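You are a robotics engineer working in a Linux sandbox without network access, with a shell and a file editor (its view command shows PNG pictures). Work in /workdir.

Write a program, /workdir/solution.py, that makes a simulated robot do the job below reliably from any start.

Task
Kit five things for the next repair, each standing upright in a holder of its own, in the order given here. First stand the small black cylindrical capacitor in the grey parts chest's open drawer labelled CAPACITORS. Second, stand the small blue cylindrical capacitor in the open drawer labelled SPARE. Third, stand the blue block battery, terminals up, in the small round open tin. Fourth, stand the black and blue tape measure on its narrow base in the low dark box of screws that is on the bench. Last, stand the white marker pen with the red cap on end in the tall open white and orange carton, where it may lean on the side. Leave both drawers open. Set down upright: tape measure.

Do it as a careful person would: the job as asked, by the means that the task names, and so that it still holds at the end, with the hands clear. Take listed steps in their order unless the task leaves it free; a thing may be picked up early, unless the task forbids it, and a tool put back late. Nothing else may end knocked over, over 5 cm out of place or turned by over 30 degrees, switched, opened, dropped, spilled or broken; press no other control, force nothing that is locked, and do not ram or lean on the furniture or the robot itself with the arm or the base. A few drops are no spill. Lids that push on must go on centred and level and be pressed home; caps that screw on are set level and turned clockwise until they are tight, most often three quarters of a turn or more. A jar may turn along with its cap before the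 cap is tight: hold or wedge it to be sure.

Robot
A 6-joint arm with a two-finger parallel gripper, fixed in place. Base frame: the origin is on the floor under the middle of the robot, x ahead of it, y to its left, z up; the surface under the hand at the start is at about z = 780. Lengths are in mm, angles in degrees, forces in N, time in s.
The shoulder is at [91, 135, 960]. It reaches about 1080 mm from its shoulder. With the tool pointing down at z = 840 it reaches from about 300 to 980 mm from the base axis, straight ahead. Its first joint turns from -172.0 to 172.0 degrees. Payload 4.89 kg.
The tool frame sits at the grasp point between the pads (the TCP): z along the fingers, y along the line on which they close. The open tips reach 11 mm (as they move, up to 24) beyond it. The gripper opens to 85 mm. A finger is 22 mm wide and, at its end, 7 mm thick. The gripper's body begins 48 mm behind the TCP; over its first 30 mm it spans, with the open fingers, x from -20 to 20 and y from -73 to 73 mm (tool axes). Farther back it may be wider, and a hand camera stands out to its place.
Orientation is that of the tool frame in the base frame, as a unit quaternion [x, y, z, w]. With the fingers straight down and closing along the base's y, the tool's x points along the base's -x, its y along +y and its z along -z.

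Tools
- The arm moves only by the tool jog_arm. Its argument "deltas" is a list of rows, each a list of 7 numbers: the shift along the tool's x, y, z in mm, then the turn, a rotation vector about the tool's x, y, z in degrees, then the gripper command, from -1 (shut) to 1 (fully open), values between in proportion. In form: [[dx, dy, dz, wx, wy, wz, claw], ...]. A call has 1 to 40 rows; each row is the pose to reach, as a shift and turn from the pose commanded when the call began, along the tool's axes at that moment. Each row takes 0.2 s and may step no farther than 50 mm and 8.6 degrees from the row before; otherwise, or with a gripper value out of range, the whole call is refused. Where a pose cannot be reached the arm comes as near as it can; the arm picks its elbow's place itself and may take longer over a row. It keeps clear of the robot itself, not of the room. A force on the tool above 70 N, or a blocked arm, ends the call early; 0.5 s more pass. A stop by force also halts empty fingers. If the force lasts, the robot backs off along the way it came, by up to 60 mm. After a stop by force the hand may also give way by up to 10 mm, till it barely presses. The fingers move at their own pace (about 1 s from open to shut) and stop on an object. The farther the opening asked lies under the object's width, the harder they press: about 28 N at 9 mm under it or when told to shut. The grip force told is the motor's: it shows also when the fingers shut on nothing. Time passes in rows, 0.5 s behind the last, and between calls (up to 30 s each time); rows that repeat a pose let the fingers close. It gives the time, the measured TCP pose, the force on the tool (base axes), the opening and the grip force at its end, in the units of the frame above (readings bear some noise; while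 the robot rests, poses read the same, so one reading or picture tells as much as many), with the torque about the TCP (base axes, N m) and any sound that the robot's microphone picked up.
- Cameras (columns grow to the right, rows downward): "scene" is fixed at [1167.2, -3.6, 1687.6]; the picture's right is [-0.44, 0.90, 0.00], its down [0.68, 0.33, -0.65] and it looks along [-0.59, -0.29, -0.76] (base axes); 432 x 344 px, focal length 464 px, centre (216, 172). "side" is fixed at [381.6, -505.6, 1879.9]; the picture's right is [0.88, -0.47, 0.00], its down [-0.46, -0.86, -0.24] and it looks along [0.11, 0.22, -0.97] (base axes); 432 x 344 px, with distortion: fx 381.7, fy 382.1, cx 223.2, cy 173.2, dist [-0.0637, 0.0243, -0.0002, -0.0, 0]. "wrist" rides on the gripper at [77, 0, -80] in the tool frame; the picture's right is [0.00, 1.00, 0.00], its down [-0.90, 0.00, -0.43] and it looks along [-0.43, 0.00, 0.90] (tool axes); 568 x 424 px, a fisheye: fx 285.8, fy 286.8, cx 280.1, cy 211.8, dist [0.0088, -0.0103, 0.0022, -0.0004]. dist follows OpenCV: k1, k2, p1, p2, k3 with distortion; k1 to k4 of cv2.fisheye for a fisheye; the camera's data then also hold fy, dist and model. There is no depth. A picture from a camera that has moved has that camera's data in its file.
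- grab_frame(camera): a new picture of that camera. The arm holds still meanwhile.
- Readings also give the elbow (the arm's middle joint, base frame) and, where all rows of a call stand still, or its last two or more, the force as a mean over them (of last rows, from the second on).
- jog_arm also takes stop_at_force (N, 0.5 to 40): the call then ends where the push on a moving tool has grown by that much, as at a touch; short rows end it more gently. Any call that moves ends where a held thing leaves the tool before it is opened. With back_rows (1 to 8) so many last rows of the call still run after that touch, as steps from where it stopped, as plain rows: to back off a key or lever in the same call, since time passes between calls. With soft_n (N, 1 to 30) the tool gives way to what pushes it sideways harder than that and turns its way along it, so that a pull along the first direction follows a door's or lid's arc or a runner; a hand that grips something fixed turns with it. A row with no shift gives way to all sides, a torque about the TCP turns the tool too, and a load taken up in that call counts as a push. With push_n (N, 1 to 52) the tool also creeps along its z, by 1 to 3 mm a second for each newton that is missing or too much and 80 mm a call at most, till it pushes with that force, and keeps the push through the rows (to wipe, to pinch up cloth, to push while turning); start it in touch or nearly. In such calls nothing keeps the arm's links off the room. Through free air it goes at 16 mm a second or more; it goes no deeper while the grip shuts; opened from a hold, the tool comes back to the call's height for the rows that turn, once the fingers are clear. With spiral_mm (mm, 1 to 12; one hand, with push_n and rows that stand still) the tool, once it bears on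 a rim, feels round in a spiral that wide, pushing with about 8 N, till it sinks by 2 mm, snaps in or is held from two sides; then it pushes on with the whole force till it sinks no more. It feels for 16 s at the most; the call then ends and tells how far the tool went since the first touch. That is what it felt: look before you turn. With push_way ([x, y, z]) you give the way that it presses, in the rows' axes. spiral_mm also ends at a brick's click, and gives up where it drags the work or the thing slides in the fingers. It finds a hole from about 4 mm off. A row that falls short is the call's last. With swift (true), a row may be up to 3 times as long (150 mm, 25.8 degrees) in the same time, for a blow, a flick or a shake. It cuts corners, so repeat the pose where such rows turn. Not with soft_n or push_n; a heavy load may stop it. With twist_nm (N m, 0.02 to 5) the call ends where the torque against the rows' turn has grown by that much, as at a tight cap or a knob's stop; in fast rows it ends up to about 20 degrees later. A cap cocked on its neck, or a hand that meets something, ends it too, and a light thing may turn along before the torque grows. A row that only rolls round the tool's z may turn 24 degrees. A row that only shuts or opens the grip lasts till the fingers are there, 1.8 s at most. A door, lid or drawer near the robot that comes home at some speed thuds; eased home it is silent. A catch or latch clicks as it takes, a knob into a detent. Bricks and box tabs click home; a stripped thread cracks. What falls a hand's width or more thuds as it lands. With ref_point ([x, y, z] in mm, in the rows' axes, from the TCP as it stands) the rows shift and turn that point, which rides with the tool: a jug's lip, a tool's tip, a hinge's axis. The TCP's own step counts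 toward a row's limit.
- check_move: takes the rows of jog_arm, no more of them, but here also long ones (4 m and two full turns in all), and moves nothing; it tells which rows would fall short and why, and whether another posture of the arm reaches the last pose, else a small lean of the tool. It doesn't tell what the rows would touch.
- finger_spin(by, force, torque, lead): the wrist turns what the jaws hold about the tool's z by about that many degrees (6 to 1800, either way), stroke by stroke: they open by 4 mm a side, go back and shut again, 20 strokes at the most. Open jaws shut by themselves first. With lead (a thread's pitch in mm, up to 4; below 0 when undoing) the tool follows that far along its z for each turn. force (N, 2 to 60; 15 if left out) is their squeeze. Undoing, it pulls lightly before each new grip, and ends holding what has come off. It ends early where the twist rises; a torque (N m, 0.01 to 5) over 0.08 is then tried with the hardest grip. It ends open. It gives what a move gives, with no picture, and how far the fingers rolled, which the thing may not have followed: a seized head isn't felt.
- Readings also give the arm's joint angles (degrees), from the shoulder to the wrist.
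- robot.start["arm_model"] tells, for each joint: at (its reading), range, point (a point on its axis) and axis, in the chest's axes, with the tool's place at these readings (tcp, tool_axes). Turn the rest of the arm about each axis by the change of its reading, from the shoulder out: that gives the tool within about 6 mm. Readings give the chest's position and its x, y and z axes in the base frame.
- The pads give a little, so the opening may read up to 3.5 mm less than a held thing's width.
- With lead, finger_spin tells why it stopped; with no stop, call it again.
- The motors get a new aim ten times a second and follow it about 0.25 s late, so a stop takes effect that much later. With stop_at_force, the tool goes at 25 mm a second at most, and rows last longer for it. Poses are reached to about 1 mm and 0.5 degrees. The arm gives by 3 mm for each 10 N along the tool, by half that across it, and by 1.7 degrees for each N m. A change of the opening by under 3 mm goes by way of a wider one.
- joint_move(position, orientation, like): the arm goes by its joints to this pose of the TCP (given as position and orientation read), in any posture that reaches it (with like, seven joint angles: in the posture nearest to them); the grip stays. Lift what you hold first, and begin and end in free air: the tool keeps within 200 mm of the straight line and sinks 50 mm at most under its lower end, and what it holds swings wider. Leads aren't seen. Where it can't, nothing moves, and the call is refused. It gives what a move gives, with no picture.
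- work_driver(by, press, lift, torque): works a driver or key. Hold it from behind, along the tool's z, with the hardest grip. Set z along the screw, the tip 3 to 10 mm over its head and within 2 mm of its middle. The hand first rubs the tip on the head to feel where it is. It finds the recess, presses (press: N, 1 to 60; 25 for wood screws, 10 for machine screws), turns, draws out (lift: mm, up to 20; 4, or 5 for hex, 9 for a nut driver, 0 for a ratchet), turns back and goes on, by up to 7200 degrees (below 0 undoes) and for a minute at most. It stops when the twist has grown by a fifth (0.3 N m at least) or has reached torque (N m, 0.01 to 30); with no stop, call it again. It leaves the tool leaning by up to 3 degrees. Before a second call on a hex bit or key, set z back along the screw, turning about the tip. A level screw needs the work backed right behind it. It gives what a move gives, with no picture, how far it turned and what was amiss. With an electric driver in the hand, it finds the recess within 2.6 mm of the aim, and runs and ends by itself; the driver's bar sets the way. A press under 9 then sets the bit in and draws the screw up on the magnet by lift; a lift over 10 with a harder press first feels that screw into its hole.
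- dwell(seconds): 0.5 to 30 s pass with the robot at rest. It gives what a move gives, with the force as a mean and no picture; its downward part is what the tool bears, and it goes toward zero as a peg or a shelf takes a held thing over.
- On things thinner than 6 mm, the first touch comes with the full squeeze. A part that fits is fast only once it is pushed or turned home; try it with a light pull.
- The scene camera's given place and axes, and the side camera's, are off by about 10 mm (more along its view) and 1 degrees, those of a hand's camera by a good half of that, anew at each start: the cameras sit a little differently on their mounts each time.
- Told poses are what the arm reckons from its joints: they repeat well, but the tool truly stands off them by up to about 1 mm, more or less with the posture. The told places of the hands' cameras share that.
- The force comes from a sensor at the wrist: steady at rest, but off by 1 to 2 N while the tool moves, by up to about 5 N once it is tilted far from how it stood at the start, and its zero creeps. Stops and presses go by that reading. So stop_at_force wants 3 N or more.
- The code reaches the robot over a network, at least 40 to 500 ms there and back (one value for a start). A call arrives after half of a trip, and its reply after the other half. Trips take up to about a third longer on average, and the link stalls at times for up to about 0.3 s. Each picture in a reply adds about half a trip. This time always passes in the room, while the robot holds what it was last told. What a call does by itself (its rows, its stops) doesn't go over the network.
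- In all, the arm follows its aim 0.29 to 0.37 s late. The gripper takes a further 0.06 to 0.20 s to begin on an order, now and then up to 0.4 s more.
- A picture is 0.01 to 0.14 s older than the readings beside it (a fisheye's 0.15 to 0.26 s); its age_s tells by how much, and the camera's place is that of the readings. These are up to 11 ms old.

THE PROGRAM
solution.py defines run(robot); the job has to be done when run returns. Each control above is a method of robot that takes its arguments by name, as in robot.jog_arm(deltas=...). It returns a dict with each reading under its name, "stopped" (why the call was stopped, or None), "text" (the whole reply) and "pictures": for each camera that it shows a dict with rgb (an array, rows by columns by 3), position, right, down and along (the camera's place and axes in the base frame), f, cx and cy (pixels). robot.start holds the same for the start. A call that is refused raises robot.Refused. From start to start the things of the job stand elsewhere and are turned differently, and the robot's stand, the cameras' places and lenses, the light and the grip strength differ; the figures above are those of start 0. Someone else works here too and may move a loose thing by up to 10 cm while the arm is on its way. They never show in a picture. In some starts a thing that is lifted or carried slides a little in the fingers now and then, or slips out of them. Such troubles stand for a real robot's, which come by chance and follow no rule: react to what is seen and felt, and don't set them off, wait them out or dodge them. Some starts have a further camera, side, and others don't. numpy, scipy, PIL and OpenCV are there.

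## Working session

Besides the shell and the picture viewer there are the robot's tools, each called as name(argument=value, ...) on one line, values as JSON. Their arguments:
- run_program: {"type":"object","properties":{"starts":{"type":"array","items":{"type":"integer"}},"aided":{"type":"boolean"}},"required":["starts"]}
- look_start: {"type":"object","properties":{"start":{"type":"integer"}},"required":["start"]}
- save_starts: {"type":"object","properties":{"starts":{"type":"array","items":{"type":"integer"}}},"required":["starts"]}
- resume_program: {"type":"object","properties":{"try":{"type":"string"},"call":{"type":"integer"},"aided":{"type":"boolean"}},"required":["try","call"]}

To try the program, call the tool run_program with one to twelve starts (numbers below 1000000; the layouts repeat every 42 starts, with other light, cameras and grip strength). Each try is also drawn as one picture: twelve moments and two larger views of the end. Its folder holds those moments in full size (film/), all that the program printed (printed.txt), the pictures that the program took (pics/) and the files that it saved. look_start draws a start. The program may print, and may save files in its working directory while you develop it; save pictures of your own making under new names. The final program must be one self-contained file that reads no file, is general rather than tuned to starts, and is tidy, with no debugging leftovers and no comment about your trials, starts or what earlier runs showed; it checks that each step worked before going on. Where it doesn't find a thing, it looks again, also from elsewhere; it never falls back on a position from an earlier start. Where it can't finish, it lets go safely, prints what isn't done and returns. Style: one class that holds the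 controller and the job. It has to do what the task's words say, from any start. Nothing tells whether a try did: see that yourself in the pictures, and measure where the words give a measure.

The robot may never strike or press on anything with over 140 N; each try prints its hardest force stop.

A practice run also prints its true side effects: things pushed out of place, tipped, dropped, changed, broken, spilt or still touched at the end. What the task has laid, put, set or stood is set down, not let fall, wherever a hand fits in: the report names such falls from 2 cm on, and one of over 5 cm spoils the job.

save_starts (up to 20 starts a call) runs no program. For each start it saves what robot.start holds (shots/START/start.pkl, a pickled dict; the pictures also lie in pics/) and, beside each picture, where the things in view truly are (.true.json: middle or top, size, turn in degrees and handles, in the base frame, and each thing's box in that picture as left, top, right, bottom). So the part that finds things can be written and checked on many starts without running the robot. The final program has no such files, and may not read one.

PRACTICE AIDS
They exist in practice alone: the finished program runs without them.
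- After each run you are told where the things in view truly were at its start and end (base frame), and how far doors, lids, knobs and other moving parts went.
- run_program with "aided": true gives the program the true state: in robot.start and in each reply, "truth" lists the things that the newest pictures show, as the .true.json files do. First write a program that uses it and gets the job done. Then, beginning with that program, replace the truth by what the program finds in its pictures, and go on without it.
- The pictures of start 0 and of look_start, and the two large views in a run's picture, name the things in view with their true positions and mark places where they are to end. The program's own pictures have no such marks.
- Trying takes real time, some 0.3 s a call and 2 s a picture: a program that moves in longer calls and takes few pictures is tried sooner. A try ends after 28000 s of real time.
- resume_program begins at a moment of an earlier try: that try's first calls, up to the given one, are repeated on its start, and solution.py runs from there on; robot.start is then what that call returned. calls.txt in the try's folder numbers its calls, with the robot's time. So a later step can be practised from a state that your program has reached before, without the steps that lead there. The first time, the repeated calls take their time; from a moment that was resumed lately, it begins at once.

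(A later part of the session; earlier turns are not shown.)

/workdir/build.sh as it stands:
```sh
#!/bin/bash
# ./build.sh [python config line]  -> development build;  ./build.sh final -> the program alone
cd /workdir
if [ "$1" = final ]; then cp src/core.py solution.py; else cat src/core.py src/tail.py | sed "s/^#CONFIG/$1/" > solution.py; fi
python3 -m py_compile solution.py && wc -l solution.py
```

run_program(starts=[147,150,133], aided=true)

```text
start 147: the program ran to its end; ended at 253 s after 112 calls; force stops 0; side effects: none; picture: runs/026_start147/film.png
truly, at the start (base frame, mm): capacitor middle [265.0, -345.0, 798.0], turned 69.0 degrees; capacitors drawer top [729.0, -572.0, 900.0], turned -135.0 degrees; capacitor middle [388.0, -431.0, 798.0], turned -140.0 degrees; spare drawer top [594.0, -707.0, 900.0], turned -135.0 degrees; block battery middle [540.0, -88.0, 804.0], turned 129.0 degrees; small tin middle [302.0, -391.0, 799.0], turned -17.0 degrees; tape measure middle [682.0, 58.0, 813.0], turned -124.0 degrees; box of wood screws middle [482.0, -302.0, 806.0], turned 140.0 degrees; marker pen middle [711.0, -40.0, 789.0], turned 26.0 degrees; light bulb box middle [612.0, -157.0, 839.0], turned -22.0 degrees; wooden stand middle [1846.0, 626.0, 415.0], turned -76.0 degrees; tin lid middle [884.0, 36.0, 785.0], turned -135.0 degrees
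truly, at the end (base frame, mm): capacitor middle [265.0, -345.0, 798.0], turned 69.0 degrees; capacitors drawer top [729.0, -572.0, 900.0], turned -135.0 degrees; capacitor middle [388.0, -431.0, 798.0], turned -140.0 degrees; spare drawer top [594.0, -707.0, 900.0], turned -135.0 degrees; block battery middle [540.0, -88.0, 804.0], turned 129.0 degrees; small tin middle [302.0, -391.0, 799.0], turned -17.0 degrees; tape measure middle [682.0, 58.0, 813.0], turned -124.0 degrees; box of wood screws middle [482.0, -302.0, 806.0], turned 140.0 degrees; marker pen middle [608.0, -166.0, 850.0], turned -137.0 degrees; light bulb box middle [612.0, -157.0, 839.0], turned -22.0 degrees; wooden stand middle [1846.0, 626.0, 415.0], turned -76.0 degrees; tin lid middle [884.0, 36.0, 785.0], turned -135.0 degrees
truly, parts that move: air heat knob turns from 0 (shut) to 270 (open) degrees: 0 at the start, 0 to 0 on the way, 0 at the end; air switch turns from -12 (shut) to 12 (open) degrees: -12 at the start, -12 to -12 on the way, -12 at the end; alcohol spray bottle trigger turns from 0 (shut) to 20 (open) degrees: -0 at the start, -0 to -0 on the way, -0 at the end; iron heat knob turns from 0 (shut) to 270 (open) degrees: 0 at the start, 0 to 0 on the way, 0 at the end; right bench drawer slides from 0 (shut) to 300 (open) mm: 0 at the start, 0 to 0 on the way, 0 at the end; capacitors drawer slides from 0 (shut) to 105 (open) mm: 105 at the start, 105 to 105 on the way, 105 at the end; spare drawer slides from 0 (shut) to 105 (open) mm: 105 at the start, 105 to 105 on the way, 105 at the end; cells drawer slides from 0 (shut) to 105 (open) mm: 0 at the start, 0 to 0 on the way, 0 at the end






































































































































































































































































































































































































































































































































































































































































































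



























































































































































































































































































































































































































































































































































































































































































































































































































































































































































































































































































































































































































































































































































































































































































































































































































































































































































































































































































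.

start 150: the program ran to its end; ended at 275 s after 115 calls; force stops 0; side effects: none; picture: runs/026_start150/film.png
truly, at the start (base frame, mm): capacitor middle [328.0, -257.0, 798.0], turned -108.0 degrees; capacitors drawer top [729.0, -572.0, 900.0], turned -135.0 degrees; capacitor middle [274.0, -295.0, 798.0], turned -86.0 degrees; spare drawer top [594.0, -707.0, 900.0], turned -135.0 degrees; block battery middle [458.0, -386.0, 804.0], turned 171.0 degrees; small tin middle [252.0, -348.0, 799.0], turned -41.0 degrees; tape measure middle [543.0, -107.0, 813.0], turned -86.0 degrees; box of wood screws middle [682.0, -153.0, 806.0], turned 141.0 degrees; marker pen middle [786.0, -20.0, 789.0], turned -158.0 degrees; light bulb box middle [630.0, -240.0, 839.0], turned 165.0 degrees; wooden stand middle [1846.0, 626.0, 415.0], turned -76.0 degrees
truly, at the end (base frame, mm): capacitor middle [328.0, -257.0, 798.0], turned -108.0 degrees; capacitors drawer top [729.0, -572.0, 900.0], turned -135.0 degrees; capacitor middle [274.0, -295.0, 798.0], turned -86.0 degrees; spare drawer top [594.0, -707.0, 900.0], turned -135.0 degrees; block battery middle [458.0, -386.0, 804.0], turned 171.0 degrees; small tin middle [252.0, -348.0, 799.0], turned -41.0 degrees; tape measure middle [543.0, -107.0, 813.0], turned -86.0 degrees; box of wood screws middle [682.0, -153.0, 806.0], turned 141.0 degrees; marker pen middle [628.0, -241.0, 850.0], turned -99.0 degrees; light bulb box middle [630.0, -240.0, 839.0], turned 165.0 degrees; wooden stand middle [1846.0, 626.0, 415.0], turned -76.0 degrees
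truly, parts that move: air heat knob turns from 0 (shut) to 270 (open) degrees: 0 at the start, 0 to 0 on the way, 0 at the end; air flow knob turns from 0 (shut) to 270 (open) degrees: 135 at the start, 135 to 135 on the way, 135 at the end; air switch turns from -12 (shut) to 12 (open) degrees: -12 at the start, -12 to -12 on the way, -12 at the end; alcohol spray bottle trigger turns from 0 (shut) to 20 (open) degrees: -0 at the start, -0 to -0 on the way, -0 at the end; iron heat knob turns from 0 (shut) to 270 (open) degrees: 0 at the start, 0 to 0 on the way, 0 at the end; right bench drawer slides from 0 (shut) to 300 (open) mm: 0 at the start, 0 to 0 on the way, 0 at the end; capacitors drawer slides from 0 (shut) to 105 (open) mm: 105 at the start, 105 to 105 on the way, 105 at the end; spare drawer slides from 0 (shut) to 105 (open) mm: 105 at the start, 105 to 105 on the way, 105 at the end












































































































































































































































































































































































































































































































































































































































































































































































































































































































































































































































































































































































































































































































































































































































































































































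





















































































































































































































































































































































































































































































































































































































































































































































































































































































































































































































































.

start 133: the program ran to its end; ended at 243 s after 90 calls; force stops 0; side effects: none; picture: runs/026_start133/film.png
truly, at the start (base frame, mm): capacitor middle [414.0, -148.0, 798.0], turned 103.0 degrees; capacitors drawer top [693.0, -537.0, 900.0], turned -135.0 degrees; capacitor middle [388.0, -169.0, 798.0], turned -125.0 degrees; spare drawer top [559.0, -672.0, 900.0], turned -135.0 degrees; block battery middle [555.0, -163.0, 804.0], turned -32.0 degrees; small tin middle [225.0, -349.0, 799.0], turned -158.0 degrees; tape measure middle [495.0, -74.0, 813.0], turned -123.0 degrees; box of wood screws middle [486.0, -227.0, 806.0], turned 45.0 degrees; marker pen middle [774.0, 219.0, 789.0], turned 82.0 degrees; light bulb box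 middle [687.0, -158.0, 839.0], turned 150.0 degrees; wooden stand middle [1811.0, 661.0, 415.0], turned -76.0 degrees; paint brush middle [405.0, -539.0, 787.0], turned -47.0 degrees
truly, at the end (base frame, mm): capacitor middle [414.0, -148.0, 798.0], turned 103.0 degrees; capacitors drawer top [693.0, -537.0, 900.0], turned -135.0 degrees; capacitor middle [388.0, -169.0, 798.0], turned -125.0 degrees; spare drawer top [559.0, -672.0, 900.0], turned -135.0 degrees; block battery middle [555.0, -163.0, 804.0], turned -32.0 degrees; small tin middle [225.0, -349.0, 799.0], turned -158.0 degrees; tape measure middle [495.0, -74.0, 813.0], turned -123.0 degrees; box of wood screws middle [486.0, -227.0, 806.0], turned 45.0 degrees; marker pen middle [687.0, -162.0, 850.0], turned -122.0 degrees; light bulb box middle [687.0, -158.0, 839.0], turned 150.0 degrees; wooden stand middle [1811.0, 661.0, 415.0], turned -76.0 degrees; paint brush middle [405.0, -539.0, 787.0], turned -47.0 degrees
truly, parts that move: air heat knob turns from 0 (shut) to 270 (open) degrees: 0 at the start, 0 to 0 on the way, 0 at the end; air flow knob turns from 0 (shut) to 270 (open) degrees: 135 at the start, 135 to 135 on the way, 135 at the end; iron heat knob turns from 0 (shut) to 270 (open) degrees: 0 at the start, 0 to 0 on the way, 0 at the end; air switch turns from -12 (shut) to 12 (open) degrees: -12 at the start, -12 to -12 on the way, -12 at the end; alcohol spray bottle trigger turns from 0 (shut) to 20 (open) degrees: -0 at the start, -0 to -0 on the way, -0 at the end; right bench drawer slides from 0 (shut) to 300 (open) mm: 0 at the start, 0 to 0 on the way, 0 at the end; capacitors drawer slides from 0 (shut) to 105 (open) mm: 105 at the start, 105 to 105 on the way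, 105 at the end; spare drawer slides from 0 (shut) to 105 (open) mm: 105 at the start, 105 to 105 on the way, 105 at the end


































































































































































































































































































































































































































































































































































































































































































































































































































































































































































































































































































































































































































































































































































































































































































































































































































































































































































































































































































































































































































































































































































































































































































































































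































































































































































































































.
```

```bash
cd /workdir && for s in 147 150 133; do echo == $s; grep -v '^$' runs/026_start$s/printed.txt | awk '/PICK marker/{c++} c>=1' | grep -E "Trying|PICK|LOWER|AFTER|stopped|SOUGHT|Stopped|TRUE|hear" | cut -c1-220; done
```

```text
== 147
PICK marker side [768.3  -9.2 807.   25.9 -45.    0. ] 38.0 gap 137.6
    t83.7 move move [768.5  -8.2 949.8  26.6 -44.7   0.1] off [ 174.4  191.5 -116.2] F [-0.6, 1.0, 1.4] w 0.0 stopped in row 8: the held thing left the tool; th 
Trying again: the marker slipped out of the fingers.
SOUGHT marker side [718.5 -39.6 780.   25.8] 0.92 ERR [-0.5  2.4] -0.2 tilt 36 [719.0, -42.0, 788.0]
PICK marker side [776.1 -11.7 808.   25.8 -38.    0. ] 38.0 gap 134.9
    t126.5 move move [ 757.2  -59.1 1044.2   26.8  -37.2   -0.1] off [152.5 115.4 -19.6] F [-2.1, 1.3, 1.1] w 0.0 stopped in row 16: the held thing left the tool; t ['heard: thud']
Trying again: the marker slipped out of the fingers.
SOUGHT marker side [785.8   3.  780.   43.1] 0.92 ERR [-3.2  2. ] 0.1 tilt 18 [789.0, 1.0, 789.0]
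PICK marker side [ 739.1  -40.8  808.  -136.9  -38.     0. ] 38.0 gap 12.2
Trying again: the marker slipped out of the fingers.
    t162.9 stow creep [ 740.6  -39.8  832.9 -136.5  -38.4   -0.5] off [ -0.  -0. -30.] F [1.5, 2.2, -1.0] w 0.0 stopped in row 1: the held thing left the tool; th 
SOUGHT marker side [786.4   1.8 780.   43.9] 0.92 ERR [-1.6  2.8] -0.1 tilt 18 [788.0, -1.0, 789.0]
PICK marker side [ 740.3  -42.7  808.  -136.1  -38.     0. ] 38.0 gap 12.0
LOWER marker [ 617.4 -141.5  913.7 -115.1   52.     0. ]
    t229.9 lower creep [ 617.7 -141.4  915.3 -114.7   52.2    0.2] off [ 0.1 -0.2  9.6] F [1.0, 0.4, 1.3] w 16.8 stopped in row 14: the force on the tool changed b 
AFTER [('marker', [608.0, -166.0, 850.0], 90), ('carton', [612.0, -157.0, 839.0], 0)]
SOUGHT carton filled [ 610.8 -157.3  780.   -21.2] 0.88 ERR [-1.2 -0.3] 0.8 tilt 0 [612.0, -157.0, 839.0]
TRUE {'name': 'marker pen', 'centre': [608.0, -166.0, 850.0], 'size': [135.0, 20.0, 18.0], 'yaw': -137.0, 'tilt': 90, 'foot_top_z': [783.0, 918.0]}
== 150
PICK marker side [786.4 -21.6 807.4  21.7   0.    0. ] 38.0 gap 41.4
LOWER marker [871.8 157.1 807.4  30.    0.    0. ]
    t110.0 lower creep [871.9 157.2 807.5  30.3   0.1  -0.2] off [-0.1  0.2  8.1] F [-0.2, 0.2, 0.8] w 16.8 stopped in row 16: the force on the tool changed b 
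AFTER [('marker', [870.0, 158.0, 789.0], 0), ('carton', [630.0, -240.0, 839.0], 0)]
PICK marker side [ 814.7  123.7  807.  -149.7  -45.     0. ] 38.0 gap 106.4
    t159.5 put_in creep [ 640.8 -196.1 1032.9 -103.    45.1   -0.4] off [ 0.1  0.2 21.9] F [1.4, -1.3, -0.1] w 20.0 stopped in row 10: the force on the tool changed b 
Trying again: the marker met the rim.
LOWER marker [ 496.9 -326.6  806.9  -90.   -45.     0. ]
    t180.4 lower creep [ 497.  -326.9  806.4  -89.7  -45.2   -0.2] off [ 0.1 -0.2  7.5] F [-0.7, 0.7, 2.6] w 20.0 stopped in row 16: the force on the tool changed b 
AFTER [('marker', [496.0, -259.0, 789.0], 0), ('carton', [630.0, -240.0, 839.0], 0)]
SOUGHT marker side [ 497.4 -260.   780.   270.4] 0.92 ERR [ 1.4 -1. ] 0.4 tilt 0 [496.0, -259.0, 789.0]
PICK marker side [ 497.8 -326.3  807.   -89.6  -45.     0. ] 38.0 gap 78.3
LOWER marker [ 634.1 -223.   916.  -102.9   45.     0. ]
    t250.3 lower creep [ 634.3 -223.4  917.9 -102.6   45.2    0.7] off [ 0.1 -0.1  9.9] F [1.2, -1.7, 0.2] w 20.0 stopped in row 14: the force on the tool changed b 
AFTER [('marker', [628.0, -241.0, 850.0], 90), ('carton', [630.0, -240.0, 839.0], 0)]
SOUGHT carton filled [ 629.3 -239.1  780.   -15.8] 0.80 ERR [-0.7  0.9] -0.8 tilt 0 [630.0, -240.0, 839.0]
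TRUE {'name': 'marker pen', 'centre': [628.0, -241.0, 850.0], 'size': [135.0, 20.0, 18.0], 'yaw': -99.0, 'tilt': 90, 'foot_top_z': [783.0, 918.0]}
== 133
PICK marker side [761.8 153.8 807.  -98.4 -45.    0. ] 38.0 gap 69.5
    t112.0 put_in creep [ 709.1 -117.8 1030.4 -121.7   45.1   -0.3] off [ 0.4 -0.2 18.8] F [-2.4, -0.1, -1.3] w 16.8 stopped in row 10: the force on the tool changed b 
Trying again: the marker met the rim.
LOWER marker [ 609.   -56.6  807.  -120.   -45.     0. ]
    t134.3 lower creep [ 608.9  -56.5  806.8 -120.4  -44.9    0.1] off [-0.1 -0.1  7.8] F [2.1, -0.1, 3.0] w 16.8 stopped in row 15: the force on the tool changed b 
AFTER [('marker', [643.0, -1.0, 789.0], 0), ('carton', [687.0, -158.0, 839.0], 0)]
SOUGHT marker side [641.7   0.4 780.   59.7] 0.91 ERR [-1.3  1.4] -0.3 tilt 0 [643.0, -1.0, 789.0]
PICK marker side [ 608.2  -56.8  807.  -120.3  -45.     0. ] 38.0 gap 19.9
LOWER marker [ 695.8 -142.4  916.3 -118.    45.     0. ]
    t214.3 lower creep [ 695.9 -142.4  918.6 -117.8   44.7    0.2] off [ 0.2  0.  10.3] F [-2.8, 0.1, -1.0] w 16.8 stopped in row 14: the force on the tool changed b 
AFTER [('marker', [687.0, -162.0, 850.0], 90), ('carton', [687.0, -158.0, 839.0], 0)]
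SOUGHT carton filled [ 685.3 -155.7  780.   -30.8] 0.85 ERR [-1.7  2.3] -0.8 tilt 0 [687.0, -158.0, 839.0]
TRUE {'name': 'marker pen', 'centre': [687.0, -162.0, 850.0], 'size': [135.0, 20.0, 18.0], 'yaw': -122.0, 'tilt': 90, 'foot_top_z': [783.0, 918.0]}
```

```bash
cd /workdir && ./build.sh
```

```text
1366 solution.py
```

run_program(starts=[156,157,158,159,160,161,162,163,164,165,168,169], aided=true)

```text
start 156: the program ran to its end; ended at 369 s after 167 calls; force stops 0; side effects: none; picture: runs/027_start156/film.png
truly, at the start (base frame, mm): capacitor middle [390.0, -213.0, 798.0], turned -85.0 degrees; capacitors drawer top [658.0, -572.0, 900.0], turned -135.0 degrees; capacitor middle [369.0, -157.0, 798.0], turned -20.0 degrees; spare drawer top [523.0, -707.0, 900.0], turned -135.0 degrees; block battery middle [547.0, -55.0, 804.0], turned 30.0 degrees; small tin middle [349.0, -291.0, 799.0], turned 48.0 degrees; tape measure middle [478.0, -158.0, 813.0], turned -46.0 degrees; box of wood screws middle [233.0, -320.0, 806.0], turned -124.0 degrees; marker pen middle [764.0, 89.0, 789.0], turned -125.0 degrees; light bulb box middle [658.0, -71.0, 839.0], turned 141.0 degrees; wooden stand middle [1775.0, 626.0, 415.0], turned -76.0 degrees
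truly, at the end (base frame, mm): capacitor middle [652.0, -568.0, 919.0], turned -84.0 degrees; capacitors drawer top [658.0, -572.0, 900.0], turned -135.0 degrees; capacitor middle [518.0, -703.0, 919.0], turned -19.0 degrees; spare drawer top [523.0, -707.0, 900.0], turned -135.0 degrees; block battery middle [349.0, -291.0, 806.0], turned 35.0 degrees; small tin middle [349.0, -292.0, 799.0], turned 49.0 degrees; tape measure middle [230.0, -320.0, 816.0], turned -125.0 degrees; box of wood screws middle [233.0, -320.0, 806.0], turned -124.0 degrees; marker pen middle [656.0, -67.0, 850.0], turned 48.0 degrees; light bulb box middle [658.0, -71.0, 839.0], turned 141.0 degrees; wooden stand middle [1775.0, 626.0, 415.0], turned -76.0 degrees
truly, parts that move: air heat knob turns from 0 (shut) to 270 (open) degrees: 0 at the start, 0 to 0 on the way, 0 at the end; air flow knob turns from 0 (shut) to 270 (open) degrees: 135 at the start, 135 to 135 on the way, 135 at the end; iron heat knob turns from 0 (shut) to 270 (open) degrees: 0 at the start, 0 to 0 on the way, 0 at the end; alcohol spray bottle trigger turns from 0 (shut) to 20 (open) degrees: -0 at the start, -0 to -0 on the way, -0 at the end; right bench drawer slides from 0 (shut) to 300 (open) mm: 0 at the start, 0 to 0 on the way, 0 at the end; capacitors drawer slides from 0 (shut) to 105 (open) mm: 105 at the start, 104.9 to 105 on the way, 104.9 at the end; spare drawer slides from 0 (shut) to 105 (open) mm: 105 at the start, 105 to 105 on the way, 105 at the end; cells drawer slides from 0 (shut) to 105 (open) mm: 0 at the start, 0 to 0 on the way, 0 at the end






























































































































































































































































































































































































































































































































































































































































































































































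



































































































































































































































































































































































































































































































































































































































































































































































































































































































































































































































































































































































































































































































































































































































































































































































































































































































































































































































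.

start 157: the program ran to its end; ended at 385 s after 169 calls; force stops 0; side effects: none; picture: runs/027_start157/film.png
truly, at the start (base frame, mm): capacitor middle [284.0, -247.0, 798.0], turned 135.0 degrees; capacitors drawer top [693.0, -537.0, 900.0], turned -135.0 degrees; capacitor middle [218.0, -303.0, 798.0], turned -4.0 degrees; spare drawer top [558.0, -672.0, 900.0], turned -135.0 degrees; block battery middle [545.0, -278.0, 804.0], turned 95.0 degrees; small tin middle [276.0, -387.0, 799.0], turned 101.0 degrees; tape measure middle [626.0, -184.0, 813.0], turned -49.0 degrees; box of wood screws middle [400.0, -185.0, 806.0], turned 29.0 degrees; marker pen middle [788.0, 162.0, 789.0], turned 118.0 degrees; light bulb box middle [642.0, 25.0, 839.0], turned -170.0 degrees; wooden stand middle [1811.0, 661.0, 415.0], turned -76.0 degrees; paint brush middle [402.0, -536.0, 787.0], turned -47.0 degrees
truly, at the end (base frame, mm): capacitor middle [687.0, -532.0, 919.0], turned 138.0 degrees; capacitors drawer top [693.0, -537.0, 900.0], turned -135.0 degrees; spare drawer top [558.0, -672.0, 900.0], turned -135.0 degrees; block battery middle [277.0, -387.0, 806.0], turned 94.0 degrees; small tin middle [276.0, -387.0, 799.0], turned 101.0 degrees; tape measure middle [400.0, -187.0, 816.0], turned 29.0 degrees; box of wood screws middle [400.0, -186.0, 806.0], turned 29.0 degrees; marker pen middle [646.0, 21.0, 850.0], turned -82.0 degrees; light bulb box middle [642.0, 25.0, 839.0], turned -170.0 degrees; wooden stand middle [1811.0, 661.0, 415.0], turned -76.0 degrees; paint brush middle [402.0, -536.0, 787.0], turned -47.0 degrees
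truly, parts that move: air heat knob turns from 0 (shut) to 270 (open) degrees: 0 at the start, 0 to 0 on the way, 0 at the end; air flow knob turns from 0 (shut) to 270 (open) degrees: 135 at the start, 135 to 135 on the way, 135 at the end; iron heat knob turns from 0 (shut) to 270 (open) degrees: 0 at the start, 0 to 0 on the way, 0 at the end; air switch turns from -12 (shut) to 12 (open) degrees: -12 at the start, -12 to -12 on the way, -12 at the end; alcohol spray bottle trigger turns from 0 (shut) to 20 (open) degrees: -0 at the start, -0 to -0 on the way, -0 at the end; right bench drawer slides from 0 (shut) to 300 (open) mm: 0 at the start, 0 to 0 on the way, 0 at the end; capacitors drawer slides from 0 (shut) to 105 (open) mm: 105 at the start, 105 to 105 on the way, 105 at the end; spare drawer slides from 0 (shut) to 105 (open) mm: 105 at the start, 104.9 to 105 on the way, 105 at the end










































































































































































































































































































































































































































































































































































































































































































































































































































































































































































































































































































































































































































































































































































































































































































































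























































































































































































































































































































































































































































































































































































































































































































































































































































































































































































































































.

start 158: the program ran to its end; ended at 415 s after 177 calls; force stops 0; side effects: none; picture: runs/027_start158/film.png
truly, at the start (base frame, mm): capacitor middle [530.0, -117.0, 798.0], turned -94.0 degrees; capacitors drawer top [799.0, -572.0, 900.0], turned -135.0 degrees; capacitor middle [452.0, -507.0, 798.0], turned -106.0 degrees; spare drawer top [665.0, -707.0, 900.0], turned -135.0 degrees; block battery middle [733.0, -117.0, 804.0], turned 89.0 degrees; small tin middle [643.0, -350.0, 799.0], turned -169.0 degrees; tape measure middle [608.0, -115.0, 813.0], turned 157.0 degrees; box of wood screws middle [402.0, -353.0, 806.0], turned -161.0 degrees; marker pen middle [811.0, -81.0, 789.0], turned 154.0 degrees; light bulb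 box middle [743.0, -215.0, 839.0], turned -127.0 degrees; wooden stand middle [1917.0, 626.0, 415.0], turned -76.0 degrees
truly, at the end (base frame, mm): capacitor middle [793.0, -567.0, 919.0], turned -93.0 degrees; capacitors drawer top [799.0, -572.0, 900.0], turned -135.0 degrees; capacitor middle [658.0, -701.0, 919.0], turned -107.0 degrees; spare drawer top [665.0, -707.0, 900.0], turned -135.0 degrees; block battery middle [644.0, -350.0, 806.0], turned 84.0 degrees; small tin middle [643.0, -350.0, 799.0], turned -169.0 degrees; tape measure middle [402.0, -354.0, 816.0], turned -161.0 degrees; box of wood screws middle [402.0, -353.0, 806.0], turned -161.0 degrees; marker pen middle [743.0, -215.0, 850.0], turned 58.0 degrees; light bulb box middle [743.0, -215.0, 839.0], turned -127.0 degrees; wooden stand middle [1917.0, 626.0, 415.0], turned -76.0 degrees
truly, parts that move: air heat knob turns from 0 (shut) to 270 (open) degrees: 0 at the start, 0 to 0 on the way, 0 at the end; air flow knob turns from 0 (shut) to 270 (open) degrees: 135 at the start, 135 to 135 on the way, 135 at the end; iron heat knob turns from 0 (shut) to 270 (open) degrees: 0 at the start, 0 to 0 on the way, 0 at the end; alcohol spray bottle trigger turns from 0 (shut) to 20 (open) degrees: -0 at the start, -0 to -0 on the way, -0 at the end; capacitors drawer slides from 0 (shut) to 105 (open) mm: 105 at the start, 104.9 to 105 on the way, 105 at the end; spare drawer slides from 0 (shut) to 105 (open) mm: 105 at the start, 105 to 105 on the way, 105 at the end; cells drawer slides from 0 (shut) to 105 (open) mm: 0 at the start, 0 to 0 on the way, 0 at the end; resistors drawer slides from 0 (shut) to 105 (open) mm: 0 at the start, 0 to 0 on the way, 0 at the end
































































































































































































































































































































































































































































































































































































































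

































































































































































































































































































































































































































































































































































































































































































































































































































































































































































































































































































































































































































































































































































































































































































































































































































































































































































































































































































































































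.

start 159: the program ran to its end; ended at 396 s after 184 calls; force stops 0; side effects: none; picture: runs/027_start159/film.png
truly, at the start (base frame, mm): capacitor middle [515.0, -327.0, 798.0], turned 90.0 degrees; capacitors drawer top [764.0, -608.0, 900.0], turned -135.0 degrees; capacitor middle [311.0, -344.0, 798.0], turned 137.0 degrees; spare drawer top [629.0, -743.0, 900.0], turned -135.0 degrees; block battery middle [461.0, -379.0, 804.0], turned -68.0 degrees; small tin middle [373.0, -327.0, 799.0], turned 165.0 degrees; tape measure middle [667.0, -67.0, 813.0], turned -26.0 degrees; box of wood screws middle [696.0, -269.0, 806.0], turned 77.0 degrees; marker pen middle [805.0, -109.0, 789.0], turned 2.0 degrees; light bulb box middle [541.0, -139.0, 839.0], turned -123.0 degrees; wooden stand middle [1882.0, 591.0, 415.0], turned -76.0 degrees; air gun hose middle [898.0, -271.0, 811.0]
truly, at the end (base frame, mm): capacitor middle [759.0, -602.0, 919.0], turned 90.0 degrees; capacitors drawer top [764.0, -608.0, 900.0], turned -135.0 degrees; capacitor middle [624.0, -736.0, 919.0], turned 127.0 degrees; spare drawer top [629.0, -743.0, 900.0], turned -135.0 degrees; block battery middle [373.0, -327.0, 806.0], turned -66.0 degrees; small tin middle [373.0, -326.0, 799.0], turned 165.0 degrees; tape measure middle [698.0, -268.0, 816.0], turned -105.0 degrees; box of wood screws middle [697.0, -269.0, 806.0], turned 77.0 degrees; marker pen middle [539.0, -140.0, 850.0], turned 16.0 degrees; light bulb box middle [541.0, -139.0, 839.0], turned -123.0 degrees; wooden stand middle [1882.0, 591.0, 415.0], turned -76.0 degrees; air gun hose middle [898.0, -271.0, 811.0]
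truly, parts that move: air heat knob turns from 0 (shut) to 270 (open) degrees: 0 at the start, 0 to 0 on the way, 0 at the end; alcohol spray bottle trigger turns from 0 (shut) to 20 (open) degrees: -0 at the start, -0 to -0 on the way, -0 at the end; air flow knob turns from 0 (shut) to 270 (open) degrees: 135 at the start, 135 to 135 on the way, 135 at the end; iron heat knob turns from 0 (shut) to 270 (open) degrees: 0 at the start, 0 to 0 on the way, 0 at the end; right bench drawer slides from 0 (shut) to 300 (open) mm: 0 at the start, 0 to 0 on the way, 0 at the end; capacitors drawer slides from 0 (shut) to 105 (open) mm: 105 at the start, 104.9 to 105 on the way, 104.9 at the end; spare drawer slides from 0 (shut) to 105 (open) mm: 105 at the start, 104.9 to 105 on the way, 104.9 at the end; cells drawer slides from 0 (shut) to 105 (open) mm: 0 at the start, 0 to 0 on the way, 0 at the end















































































































































































































































































































































































































































































































































































































































































































































































































































































































































































































































































































































































































































































































































































































































































































































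


















































































































































































































































































































































































































































































































































































































































































































































































































































































































































































































































.

start 160: the program ran to its end; ended at 355 s after 152 calls; force stops 0; side effects: none; picture: runs/027_start160/film.png
truly, at the start (base frame, mm): capacitor middle [337.0, -277.0, 798.0], turned 108.0 degrees; capacitors drawer top [693.0, -537.0, 900.0], turned -135.0 degrees; capacitor middle [421.0, -178.0, 798.0], turned 82.0 degrees; spare drawer top [559.0, -672.0, 900.0], turned -135.0 degrees; block battery middle [449.0, -235.0, 804.0], turned 154.0 degrees; small tin middle [386.0, -307.0, 799.0], turned -127.0 degrees; tape measure middle [526.0, -154.0, 813.0], turned -162.0 degrees; box of wood screws middle [599.0, -245.0, 806.0], turned -54.0 degrees; marker pen middle [798.0, -50.0, 789.0], turned 74.0 degrees; light bulb box middle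 [497.0, -303.0, 839.0], turned -37.0 degrees; wooden stand middle [1811.0, 661.0, 415.0], turned -76.0 degrees
truly, at the end (base frame, mm): capacitor middle [688.0, -531.0, 919.0], turned 110.0 degrees; capacitors drawer top [693.0, -537.0, 900.0], turned -135.0 degrees; capacitor middle [553.0, -666.0, 919.0], turned 83.0 degrees; spare drawer top [559.0, -672.0, 900.0], turned -135.0 degrees; block battery middle [388.0, -305.0, 806.0], turned 143.0 degrees; small tin middle [387.0, -306.0, 799.0], turned -128.0 degrees; tape measure middle [598.0, -245.0, 816.0], turned 126.0 degrees; box of wood screws middle [599.0, -245.0, 806.0], turned -54.0 degrees; marker pen middle [503.0, -298.0, 850.0], turned 57.0 degrees; light bulb box middle [497.0, -303.0, 839.0], turned -37.0 degrees; wooden stand middle [1811.0, 661.0, 415.0], turned -76.0 degrees
truly, parts that move: air heat knob turns from 0 (shut) to 270 (open) degrees: 0 at the start, 0 to 0 on the way, 0 at the end; iron heat knob turns from 0 (shut) to 270 (open) degrees: 0 at the start, 0 to 0 on the way, 0 at the end; air flow knob turns from 0 (shut) to 270 (open) degrees: 135 at the start, 135 to 135 on the way, 135 at the end; air switch turns from -12 (shut) to 12 (open) degrees: -12 at the start, -12 to -12 on the way, -12 at the end; alcohol spray bottle trigger turns from 0 (shut) to 20 (open) degrees: -0 at the start, -0 to -0 on the way, -0 at the end; right bench drawer slides from 0 (shut) to 300 (open) mm: 0 at the start, 0 to 0 on the way, 0 at the end; capacitors drawer slides from 0 (shut) to 105 (open) mm: 105 at the start, 104.9 to 105 on the way, 104.9 at the end; spare drawer slides from 0 (shut) to 105 (open) mm: 105 at the start, 105 to 105 on the way, 105 at the end

































































































































































































































































































































































































































































































































































































































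
































































































































































































































































































































































































































































































































































































































































































































































































































































































































































































































































































































































































































































































































































































































































































































































































































































































































































































































































































































































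.

start 161: the program ran to its end; ended at 362 s after 171 calls; force stops 0; side effects: none; picture: runs/027_start161/film.png
truly, at the start (base frame, mm): capacitor middle [242.0, -348.0, 798.0], turned 13.0 degrees; capacitors drawer top [729.0, -572.0, 900.0], turned -135.0 degrees; capacitor middle [374.0, -490.0, 798.0], turned -72.0 degrees; spare drawer top [594.0, -707.0, 900.0], turned -135.0 degrees; block battery middle [651.0, -123.0, 804.0], turned -58.0 degrees; small tin middle [395.0, -341.0, 799.0], turned -160.0 degrees; tape measure middle [556.0, -63.0, 813.0], turned -76.0 degrees; box of wood screws middle [581.0, -300.0, 806.0], turned 23.0 degrees; marker pen middle [853.0, -29.0, 789.0], turned 137.0 degrees; light bulb box middle [624.0, 6.0, 839.0], turned -132.0 degrees; wooden stand middle [1846.0, 626.0, 415.0], turned -76.0 degrees
truly, at the end (base frame, mm): capacitor middle [724.0, -568.0, 919.0], turned 13.0 degrees; capacitors drawer top [729.0, -572.0, 900.0], turned -135.0 degrees; capacitor middle [590.0, -702.0, 919.0], turned -55.0 degrees; spare drawer top [594.0, -707.0, 900.0], turned -135.0 degrees; block battery middle [396.0, -341.0, 806.0], turned -85.0 degrees; small tin middle [395.0, -341.0, 799.0], turned -160.0 degrees; tape measure middle [582.0, -300.0, 816.0], turned -159.0 degrees; box of wood screws middle [581.0, -300.0, 806.0], turned 22.0 degrees; marker pen middle [619.0, 13.0, 850.0], turned 138.0 degrees; light bulb box middle [624.0, 6.0, 839.0], turned -132.0 degrees; wooden stand middle [1846.0, 626.0, 415.0], turned -76.0 degrees
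truly, parts that move: air heat knob turns from 0 (shut) to 270 (open) degrees: 0 at the start, 0 to 0 on the way, 0 at the end; air flow knob turns from 0 (shut) to 270 (open) degrees: 135 at the start, 135 to 135 on the way, 135 at the end; air switch turns from -12 (shut) to 12 (open) degrees: -12 at the start, -12 to -12 on the way, -12 at the end; iron heat knob turns from 0 (shut) to 270 (open) degrees: 0 at the start, 0 to 0 on the way, 0 at the end; alcohol spray bottle trigger turns from 0 (shut) to 20 (open) degrees: -0 at the start, -0 to -0 on the way, -0 at the end; right bench drawer slides from 0 (shut) to 300 (open) mm: 0 at the start, 0 to 0 on the way, 0 at the end; capacitors drawer slides from 0 (shut) to 105 (open) mm: 105 at the start, 104.9 to 105 on the way, 104.9 at the end; spare drawer slides from 0 (shut) to 105 (open) mm: 105 at the start, 105 to 105 on the way, 105 at the end








































































































































































































































































































































































































































































































































































































































































































































































































































































































































































































































































































































































































































































































































































































































































































































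

























































































































































































































































































































































































































































































































































































































































































































































































































































































































































































































































.

start 162: the program ran to its end; ended at 439 s after 200 calls; force stops 0; side effects: none; picture: runs/027_start162/film.png
truly, at the start (base frame, mm): capacitor middle [607.0, -134.0, 798.0], turned 124.0 degrees; capacitors drawer top [764.0, -537.0, 900.0], turned -135.0 degrees; capacitor middle [368.0, -293.0, 798.0], turned -94.0 degrees; spare drawer top [629.0, -672.0, 900.0], turned -135.0 degrees; block battery middle [507.0, -98.0, 804.0], turned 169.0 degrees; small tin middle [424.0, -161.0, 799.0], turned -18.0 degrees; tape measure middle [702.0, -205.0, 813.0], turned 3.0 degrees; box of wood screws middle [544.0, -383.0, 806.0], turned -157.0 degrees; marker pen middle [876.0, 183.0, 789.0], turned -81.0 degrees; light bulb box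 middle [479.0, -258.0, 839.0], turned -118.0 degrees; wooden stand middle [1882.0, 661.0, 415.0], turned -76.0 degrees
truly, at the end (base frame, mm): capacitor middle [758.0, -533.0, 919.0], turned -102.0 degrees; capacitors drawer top [764.0, -537.0, 900.0], turned -135.0 degrees; capacitor middle [623.0, -667.0, 919.0], turned -92.0 degrees; spare drawer top [629.0, -672.0, 900.0], turned -135.0 degrees; block battery middle [424.0, -163.0, 806.0], turned 174.0 degrees; small tin middle [424.0, -161.0, 799.0], turned -18.0 degrees; tape measure middle [545.0, -386.0, 816.0], turned 26.0 degrees; box of wood screws middle [545.0, -384.0, 806.0], turned -157.0 degrees; marker pen middle [954.0, 200.0, 789.0], turned -79.0 degrees; light bulb box middle [479.0, -258.0, 839.0], turned -118.0 degrees; wooden stand middle [1882.0, 661.0, 415.0], turned -76.0 degrees
truly, parts that move: air heat knob turns from 0 (shut) to 270 (open) degrees: 0 at the start, 0 to 0 on the way, 0 at the end; air flow knob turns from 0 (shut) to 270 (open) degrees: 135 at the start, 135 to 135 on the way, 135 at the end; iron heat knob turns from 0 (shut) to 270 (open) degrees: 0 at the start, 0 to 0 on the way, 0 at the end; alcohol spray bottle trigger turns from 0 (shut) to 20 (open) degrees: -0 at the start, -0 to -0 on the way, -0 at the end; right bench drawer slides from 0 (shut) to 300 (open) mm: 0 at the start, 0 to 0 on the way, 0 at the end; capacitors drawer slides from 0 (shut) to 105 (open) mm: 105 at the start, 104.9 to 105 on the way, 104.9 at the end; spare drawer slides from 0 (shut) to 105 (open) mm: 105 at the start, 105 to 105 on the way, 105 at the end; cells drawer slides from 0 (shut) to 105 (open) mm: 0 at the start, 0 to 0 on the way, 0 at the end


































































































































































































































































































































































































































































































































































































































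































































































































































































































































































































































































































































































































































































































































































































































































































































































































































































































































































































































































































































































































































































































































































































































































































































































































































































































































































































































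.

start 163: the program ran to its end; ended at 450 s after 170 calls; force stops 0; side effects: none; picture: runs/027_start163/film.png
truly, at the start (base frame, mm): capacitor middle [522.0, -140.0, 798.0], turned 29.0 degrees; capacitors drawer top [729.0, -572.0, 900.0], turned -135.0 degrees; capacitor middle [451.0, -462.0, 798.0], turned 142.0 degrees; spare drawer top [594.0, -707.0, 900.0], turned -135.0 degrees; block battery middle [559.0, -123.0, 804.0], turned -87.0 degrees; small tin middle [456.0, -382.0, 799.0], turned 163.0 degrees; tape measure middle [644.0, -55.0, 813.0], turned 134.0 degrees; box of wood screws middle [530.0, -310.0, 806.0], turned -35.0 degrees; marker pen middle [675.0, -168.0, 789.0], turned 43.0 degrees; light bulb box middle [844.0, -54.0, 839.0], turned 80.0 degrees; wooden stand middle [1846.0, 626.0, 415.0], turned -76.0 degrees; charging plug middle [652.0, -436.0, 784.0], turned 150.0 degrees
truly, at the end (base frame, mm): capacitor middle [723.0, -568.0, 919.0], turned -10.0 degrees; capacitors drawer top [729.0, -572.0, 900.0], turned -135.0 degrees; capacitor middle [588.0, -702.0, 919.0], turned 144.0 degrees; spare drawer top [594.0, -707.0, 900.0], turned -135.0 degrees; block battery middle [456.0, -384.0, 806.0], turned -86.0 degrees; small tin middle [456.0, -383.0, 799.0], turned 163.0 degrees; tape measure middle [528.0, -311.0, 816.0], turned 144.0 degrees; box of wood screws middle [530.0, -310.0, 806.0], turned -35.0 degrees; marker pen middle [846.0, -53.0, 850.0], turned -105.0 degrees; light bulb box middle [844.0, -54.0, 839.0], turned 80.0 degrees; wooden stand middle [1846.0, 626.0, 415.0], turned -76.0 degrees; charging plug middle [652.0, -436.0, 784.0], turned 150.0 degrees
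truly, parts that move: air heat knob turns from 0 (shut) to 270 (open) degrees: 0 at the start, 0 to 0 on the way, 0 at the end; air flow knob turns from 0 (shut) to 270 (open) degrees: 135 at the start, 135 to 135 on the way, 135 at the end; iron heat knob turns from 0 (shut) to 270 (open) degrees: 0 at the start, 0 to 0 on the way, 0 at the end; air switch turns from -12 (shut) to 12 (open) degrees: -12 at the start, -12 to -12 on the way, -12 at the end; alcohol spray bottle trigger turns from 0 (shut) to 20 (open) degrees: -0 at the start, -0 to -0 on the way, -0 at the end; right bench drawer slides from 0 (shut) to 300 (open) mm: 0 at the start, 0 to 0 on the way, 0 at the end; capacitors drawer slides from 0 (shut) to 105 (open) mm: 105 at the start, 105 to 105 on the way, 105 at the end; spare drawer slides from 0 (shut) to 105 (open) mm: 105 at the start, 104.9 to 105 on the way, 104.9 at the end








































































































































































































































































































































































































































































































































































































































































































































































































































































































































































































































































































































































































































































































































































































































































































































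

























































































































































































































































































































































































































































































































































































































































































































































































































































































































































































































































.

start 164: the program ran to its end; ended at 595 s after 240 calls; force stops 0; side effects: none; picture: runs/027_start164/film.png
truly, at the start (base frame, mm): capacitor middle [402.0, -421.0, 798.0], turned 37.0 degrees; capacitors drawer top [729.0, -572.0, 900.0], turned -135.0 degrees; capacitor middle [444.0, -314.0, 798.0], turned 165.0 degrees; spare drawer top [594.0, -707.0, 900.0], turned -135.0 degrees; block battery middle [298.0, -341.0, 804.0], turned 27.0 degrees; small tin middle [503.0, -237.0, 799.0], turned -20.0 degrees; tape measure middle [720.0, -9.0, 813.0], turned -31.0 degrees; box of wood screws middle [501.0, -105.0, 806.0], turned 135.0 degrees; marker pen middle [632.0, 62.0, 789.0], turned -139.0 degrees; light bulb box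 middle [595.0, -201.0, 839.0], turned -177.0 degrees; wooden stand middle [1846.0, 626.0, 415.0], turned -76.0 degrees
truly, at the end (base frame, mm): capacitor middle [723.0, -568.0, 919.0], turned 37.0 degrees; capacitors drawer top [729.0, -572.0, 900.0], turned -135.0 degrees; capacitor middle [589.0, -702.0, 919.0], turned -170.0 degrees; spare drawer top [594.0, -707.0, 900.0], turned -135.0 degrees; block battery middle [502.0, -239.0, 806.0], turned -27.0 degrees; small tin middle [502.0, -238.0, 799.0], turned -20.0 degrees; tape measure middle [499.0, -106.0, 816.0], turned -46.0 degrees; box of wood screws middle [501.0, -105.0, 806.0], turned 135.0 degrees; marker pen middle [593.0, -198.0, 850.0], turned 16.0 degrees; light bulb box middle [595.0, -201.0, 839.0], turned -177.0 degrees; wooden stand middle [1846.0, 626.0, 415.0], turned -76.0 degrees
truly, parts that move: air heat knob turns from 0 (shut) to 270 (open) degrees: 0 at the start, 0 to 0 on the way, 0 at the end; air flow knob turns from 0 (shut) to 270 (open) degrees: 135 at the start, 135 to 135 on the way, 135 at the end; air switch turns from -12 (shut) to 12 (open) degrees: -12 at the start, -12 to -12 on the way, -12 at the end; alcohol spray bottle trigger turns from 0 (shut) to 20 (open) degrees: -0 at the start, -0 to -0 on the way, -0 at the end; right bench drawer slides from 0 (shut) to 300 (open) mm: 0 at the start, 0 to 0 on the way, 0 at the end; capacitors drawer slides from 0 (shut) to 105 (open) mm: 105 at the start, 105 to 105 on the way, 105 at the end; spare drawer slides from 0 (shut) to 105 (open) mm: 105 at the start, 104.9 to 105 on the way, 104.9 at the end; cells drawer slides from 0 (shut) to 105 (open) mm: 0 at the start, 0 to 0 on the way, 0 at the end






























































































































































































































































































































































































































































































































































































































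



































































































































































































































































































































































































































































































































































































































































































































































































































































































































































































































































































































































































































































































































































































































































































































































































































































































































































































































































































































































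.

start 165: the program ran to its end; ended at 342 s after 151 calls; force stops 0; side effects: none; picture: runs/027_start165/film.png
truly, at the start (base frame, mm): capacitor middle [439.0, -285.0, 798.0], turned 141.0 degrees; capacitors drawer top [764.0, -608.0, 900.0], turned -135.0 degrees; capacitor middle [287.0, -421.0, 798.0], turned 101.0 degrees; spare drawer top [629.0, -743.0, 900.0], turned -135.0 degrees; block battery middle [646.0, -212.0, 804.0], turned 110.0 degrees; small tin middle [571.0, -420.0, 799.0], turned -175.0 degrees; tape measure middle [582.0, -169.0, 813.0], turned 143.0 degrees; box of wood screws middle [636.0, -322.0, 806.0], turned 159.0 degrees; marker pen middle [769.0, 40.0, 789.0], turned 58.0 degrees; light bulb box middle [725.0, -118.0, 839.0], turned -110.0 degrees; wooden stand middle [1882.0, 591.0, 415.0], turned -76.0 degrees; paint brush middle [472.0, -606.0, 787.0], turned -47.0 degrees
truly, at the end (base frame, mm): capacitor middle [758.0, -603.0, 919.0], turned 141.0 degrees; capacitors drawer top [764.0, -608.0, 900.0], turned -135.0 degrees; capacitor middle [624.0, -737.0, 919.0], turned 101.0 degrees; spare drawer top [629.0, -743.0, 900.0], turned -135.0 degrees; block battery middle [572.0, -420.0, 806.0], turned 114.0 degrees; small tin middle [572.0, -419.0, 799.0], turned -175.0 degrees; tape measure middle [637.0, -321.0, 816.0], turned 160.0 degrees; box of wood screws middle [636.0, -322.0, 806.0], turned 159.0 degrees; marker pen middle [726.0, -118.0, 850.0], turned 76.0 degrees; light bulb box middle [725.0, -118.0, 839.0], turned -110.0 degrees; wooden stand middle [1882.0, 591.0, 415.0], turned -76.0 degrees; paint brush middle [472.0, -606.0, 787.0], turned -47.0 degrees
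truly, parts that move: air heat knob turns from 0 (shut) to 270 (open) degrees: 0 at the start, 0 to 0 on the way, 0 at the end; air flow knob turns from 0 (shut) to 270 (open) degrees: 135 at the start, 135 to 135 on the way, 135 at the end; iron heat knob turns from 0 (shut) to 270 (open) degrees: 0 at the start, 0 to 0 on the way, 0 at the end; alcohol spray bottle trigger turns from 0 (shut) to 20 (open) degrees: -0 at the start, -0 to -0 on the way, -0 at the end; right bench drawer slides from 0 (shut) to 300 (open) mm: 0 at the start, 0 to 0 on the way, 0 at the end; capacitors drawer slides from 0 (shut) to 105 (open) mm: 105 at the start, 104.9 to 105 on the way, 105 at the end; spare drawer slides from 0 (shut) to 105 (open) mm: 105 at the start, 105 to 105 on the way, 105 at the end; cells drawer slides from 0 (shut) to 105 (open) mm: 0 at the start, 0 to 0 on the way, 0 at the end





















































































































































































































































































































































































































































































































































































































































































































































































































































































































































































































































































































































































































































































































































































































































































































































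












































































































































































































































































































































































































































































































































































































































































































































































































































































































































































































































.

start 168: the program ran to its end; ended at 334 s after 153 calls; force stops 0; side effects: none; picture: runs/027_start168/film.png
truly, at the start (base frame, mm): capacitor middle [433.0, -210.0, 798.0], turned -118.0 degrees; capacitors drawer top [764.0, -537.0, 900.0], turned -135.0 degrees; capacitor middle [461.0, -192.0, 798.0], turned 45.0 degrees; spare drawer top [629.0, -672.0, 900.0], turned -135.0 degrees; block battery middle [452.0, -317.0, 804.0], turned -149.0 degrees; small tin middle [356.0, -383.0, 799.0], turned -104.0 degrees; tape measure middle [584.0, -124.0, 813.0], turned -118.0 degrees; box of wood screws middle [593.0, -310.0, 806.0], turned -38.0 degrees; marker pen middle [676.0, 26.0, 789.0], turned 108.0 degrees; light bulb box middle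 [665.0, -179.0, 839.0], turned 69.0 degrees; wooden stand middle [1882.0, 661.0, 415.0], turned -76.0 degrees
truly, at the end (base frame, mm): capacitor middle [759.0, -531.0, 919.0], turned -178.0 degrees; capacitors drawer top [764.0, -537.0, 900.0], turned -135.0 degrees; capacitor middle [623.0, -665.0, 919.0], turned 46.0 degrees; spare drawer top [629.0, -672.0, 900.0], turned -135.0 degrees; block battery middle [356.0, -383.0, 806.0], turned -145.0 degrees; small tin middle [356.0, -383.0, 799.0], turned -104.0 degrees; tape measure middle [593.0, -310.0, 816.0], turned -38.0 degrees; box of wood screws middle [593.0, -310.0, 806.0], turned -38.0 degrees; marker pen middle [666.0, -181.0, 850.0], turned 73.0 degrees; light bulb box middle [665.0, -179.0, 839.0], turned 69.0 degrees; wooden stand middle [1882.0, 661.0, 415.0], turned -76.0 degrees
truly, parts that move: air heat knob turns from 0 (shut) to 270 (open) degrees: 0 at the start, 0 to 0 on the way, 0 at the end; air flow knob turns from 0 (shut) to 270 (open) degrees: 135 at the start, 135 to 135 on the way, 135 at the end; iron heat knob turns from 0 (shut) to 270 (open) degrees: 0 at the start, 0 to 0 on the way, 0 at the end; alcohol spray bottle trigger turns from 0 (shut) to 20 (open) degrees: -0 at the start, -0 to -0 on the way, -0 at the end; right bench drawer slides from 0 (shut) to 300 (open) mm: 0 at the start, 0 to 0 on the way, 0 at the end; capacitors drawer slides from 0 (shut) to 105 (open) mm: 105 at the start, 104.9 to 105 on the way, 104.9 at the end; spare drawer slides from 0 (shut) to 105 (open) mm: 105 at the start, 105 to 105 on the way, 105 at the end; cells drawer slides from 0 (shut) to 105 (open) mm: 0 at the start, 0 to 0 on the way, 0 at the end












































































































































































































































































































































































































































































































































































































































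





















































































































































































































































































































































































































































































































































































































































































































































































































































































































































































































































































































































































































































































































































































































































































































































































































































































































































































































































































































































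.

start 169: the program ran to its end; ended at 411 s after 171 calls; force stops 0; side effects: none; picture: runs/027_start169/film.png
truly, at the start (base frame, mm): capacitor middle [420.0, -96.0, 798.0], turned -75.0 degrees; capacitors drawer top [658.0, -572.0, 900.0], turned -135.0 degrees; capacitor middle [388.0, -229.0, 798.0], turned -136.0 degrees; spare drawer top [523.0, -707.0, 900.0], turned -135.0 degrees; block battery middle [292.0, -235.0, 804.0], turned 161.0 degrees; small tin middle [380.0, -349.0, 799.0], turned 57.0 degrees; tape measure middle [720.0, 2.0, 813.0], turned 176.0 degrees; box of wood screws middle [532.0, -214.0, 806.0], turned -45.0 degrees; marker pen middle [731.0, 161.0, 789.0], turned 1.0 degrees; light bulb box middle [685.0, -142.0, 839.0], turned 44.0 degrees; wooden stand middle [1775.0, 626.0, 415.0], turned -76.0 degrees; air gun hose middle [792.0, -235.0, 811.0]; alcohol spray bottle trigger middle [848.0, -424.0, 960.0], turned to -0.0 degrees (shut 0.0, open 20.0); iron cord middle [736.0, -327.0, 788.0]
truly, at the end (base frame, mm): capacitor middle [653.0, -567.0, 919.0], turned -92.0 degrees; capacitors drawer top [658.0, -572.0, 900.0], turned -135.0 degrees; capacitor middle [519.0, -702.0, 919.0], turned -135.0 degrees; spare drawer top [523.0, -707.0, 900.0], turned -135.0 degrees; block battery middle [381.0, -348.0, 806.0], turned 164.0 degrees; small tin middle [380.0, -348.0, 799.0], turned 57.0 degrees; tape measure middle [533.0, -213.0, 816.0], turned 135.0 degrees; box of wood screws middle [533.0, -214.0, 806.0], turned -45.0 degrees; marker pen middle [689.0, -143.0, 850.0], turned -139.0 degrees; light bulb box middle [685.0, -142.0, 839.0], turned 44.0 degrees; wooden stand middle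 [1775.0, 626.0, 415.0], turned -76.0 degrees; air gun hose middle [792.0, -235.0, 811.0]; alcohol spray bottle trigger middle [848.0, -424.0, 960.0], turned to -0.0 degrees (shut 0.0, open 20.0); iron cord middle [736.0, -327.0, 788.0]
truly, parts that move: alcohol spray bottle trigger turns from 0 (shut) to 20 (open) degrees: -0 at the start, -0 to -0 on the way, -0 at the end; air heat knob turns from 0 (shut) to 270 (open) degrees: 0 at the start, 0 to 0 on the way, 0 at the end; air flow knob turns from 0 (shut) to 270 (open) degrees: 135 at the start, 135 to 135 on the way, 135 at the end; iron heat knob turns from 0 (shut) to 270 (open) degrees: 0 at the start, 0 to 0 on the way, 0 at the end; right bench drawer slides from 0 (shut) to 300 (open) mm: 0 at the start, 0 to 0 on the way, 0 at the end; capacitors drawer slides from 0 (shut) to 105 (open) mm: 105 at the start, 105 to 105 on the way, 105 at the end; spare drawer slides from 0 (shut) to 105 (open) mm: 105 at the start, 104.9 to 105 on the way, 104.9 at the end; cells drawer slides from 0 (shut) to 105 (open) mm: 0 at the start, 0 to 0 on the way, 0 at the end






































































































































































































































































































































































































































































































































































































































































































































































































































































































































































































































































































































































































































































































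



























































































































































































































































































































































































































































































































































































































































































































































































































































































































































































































































































































































































































































































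.
```

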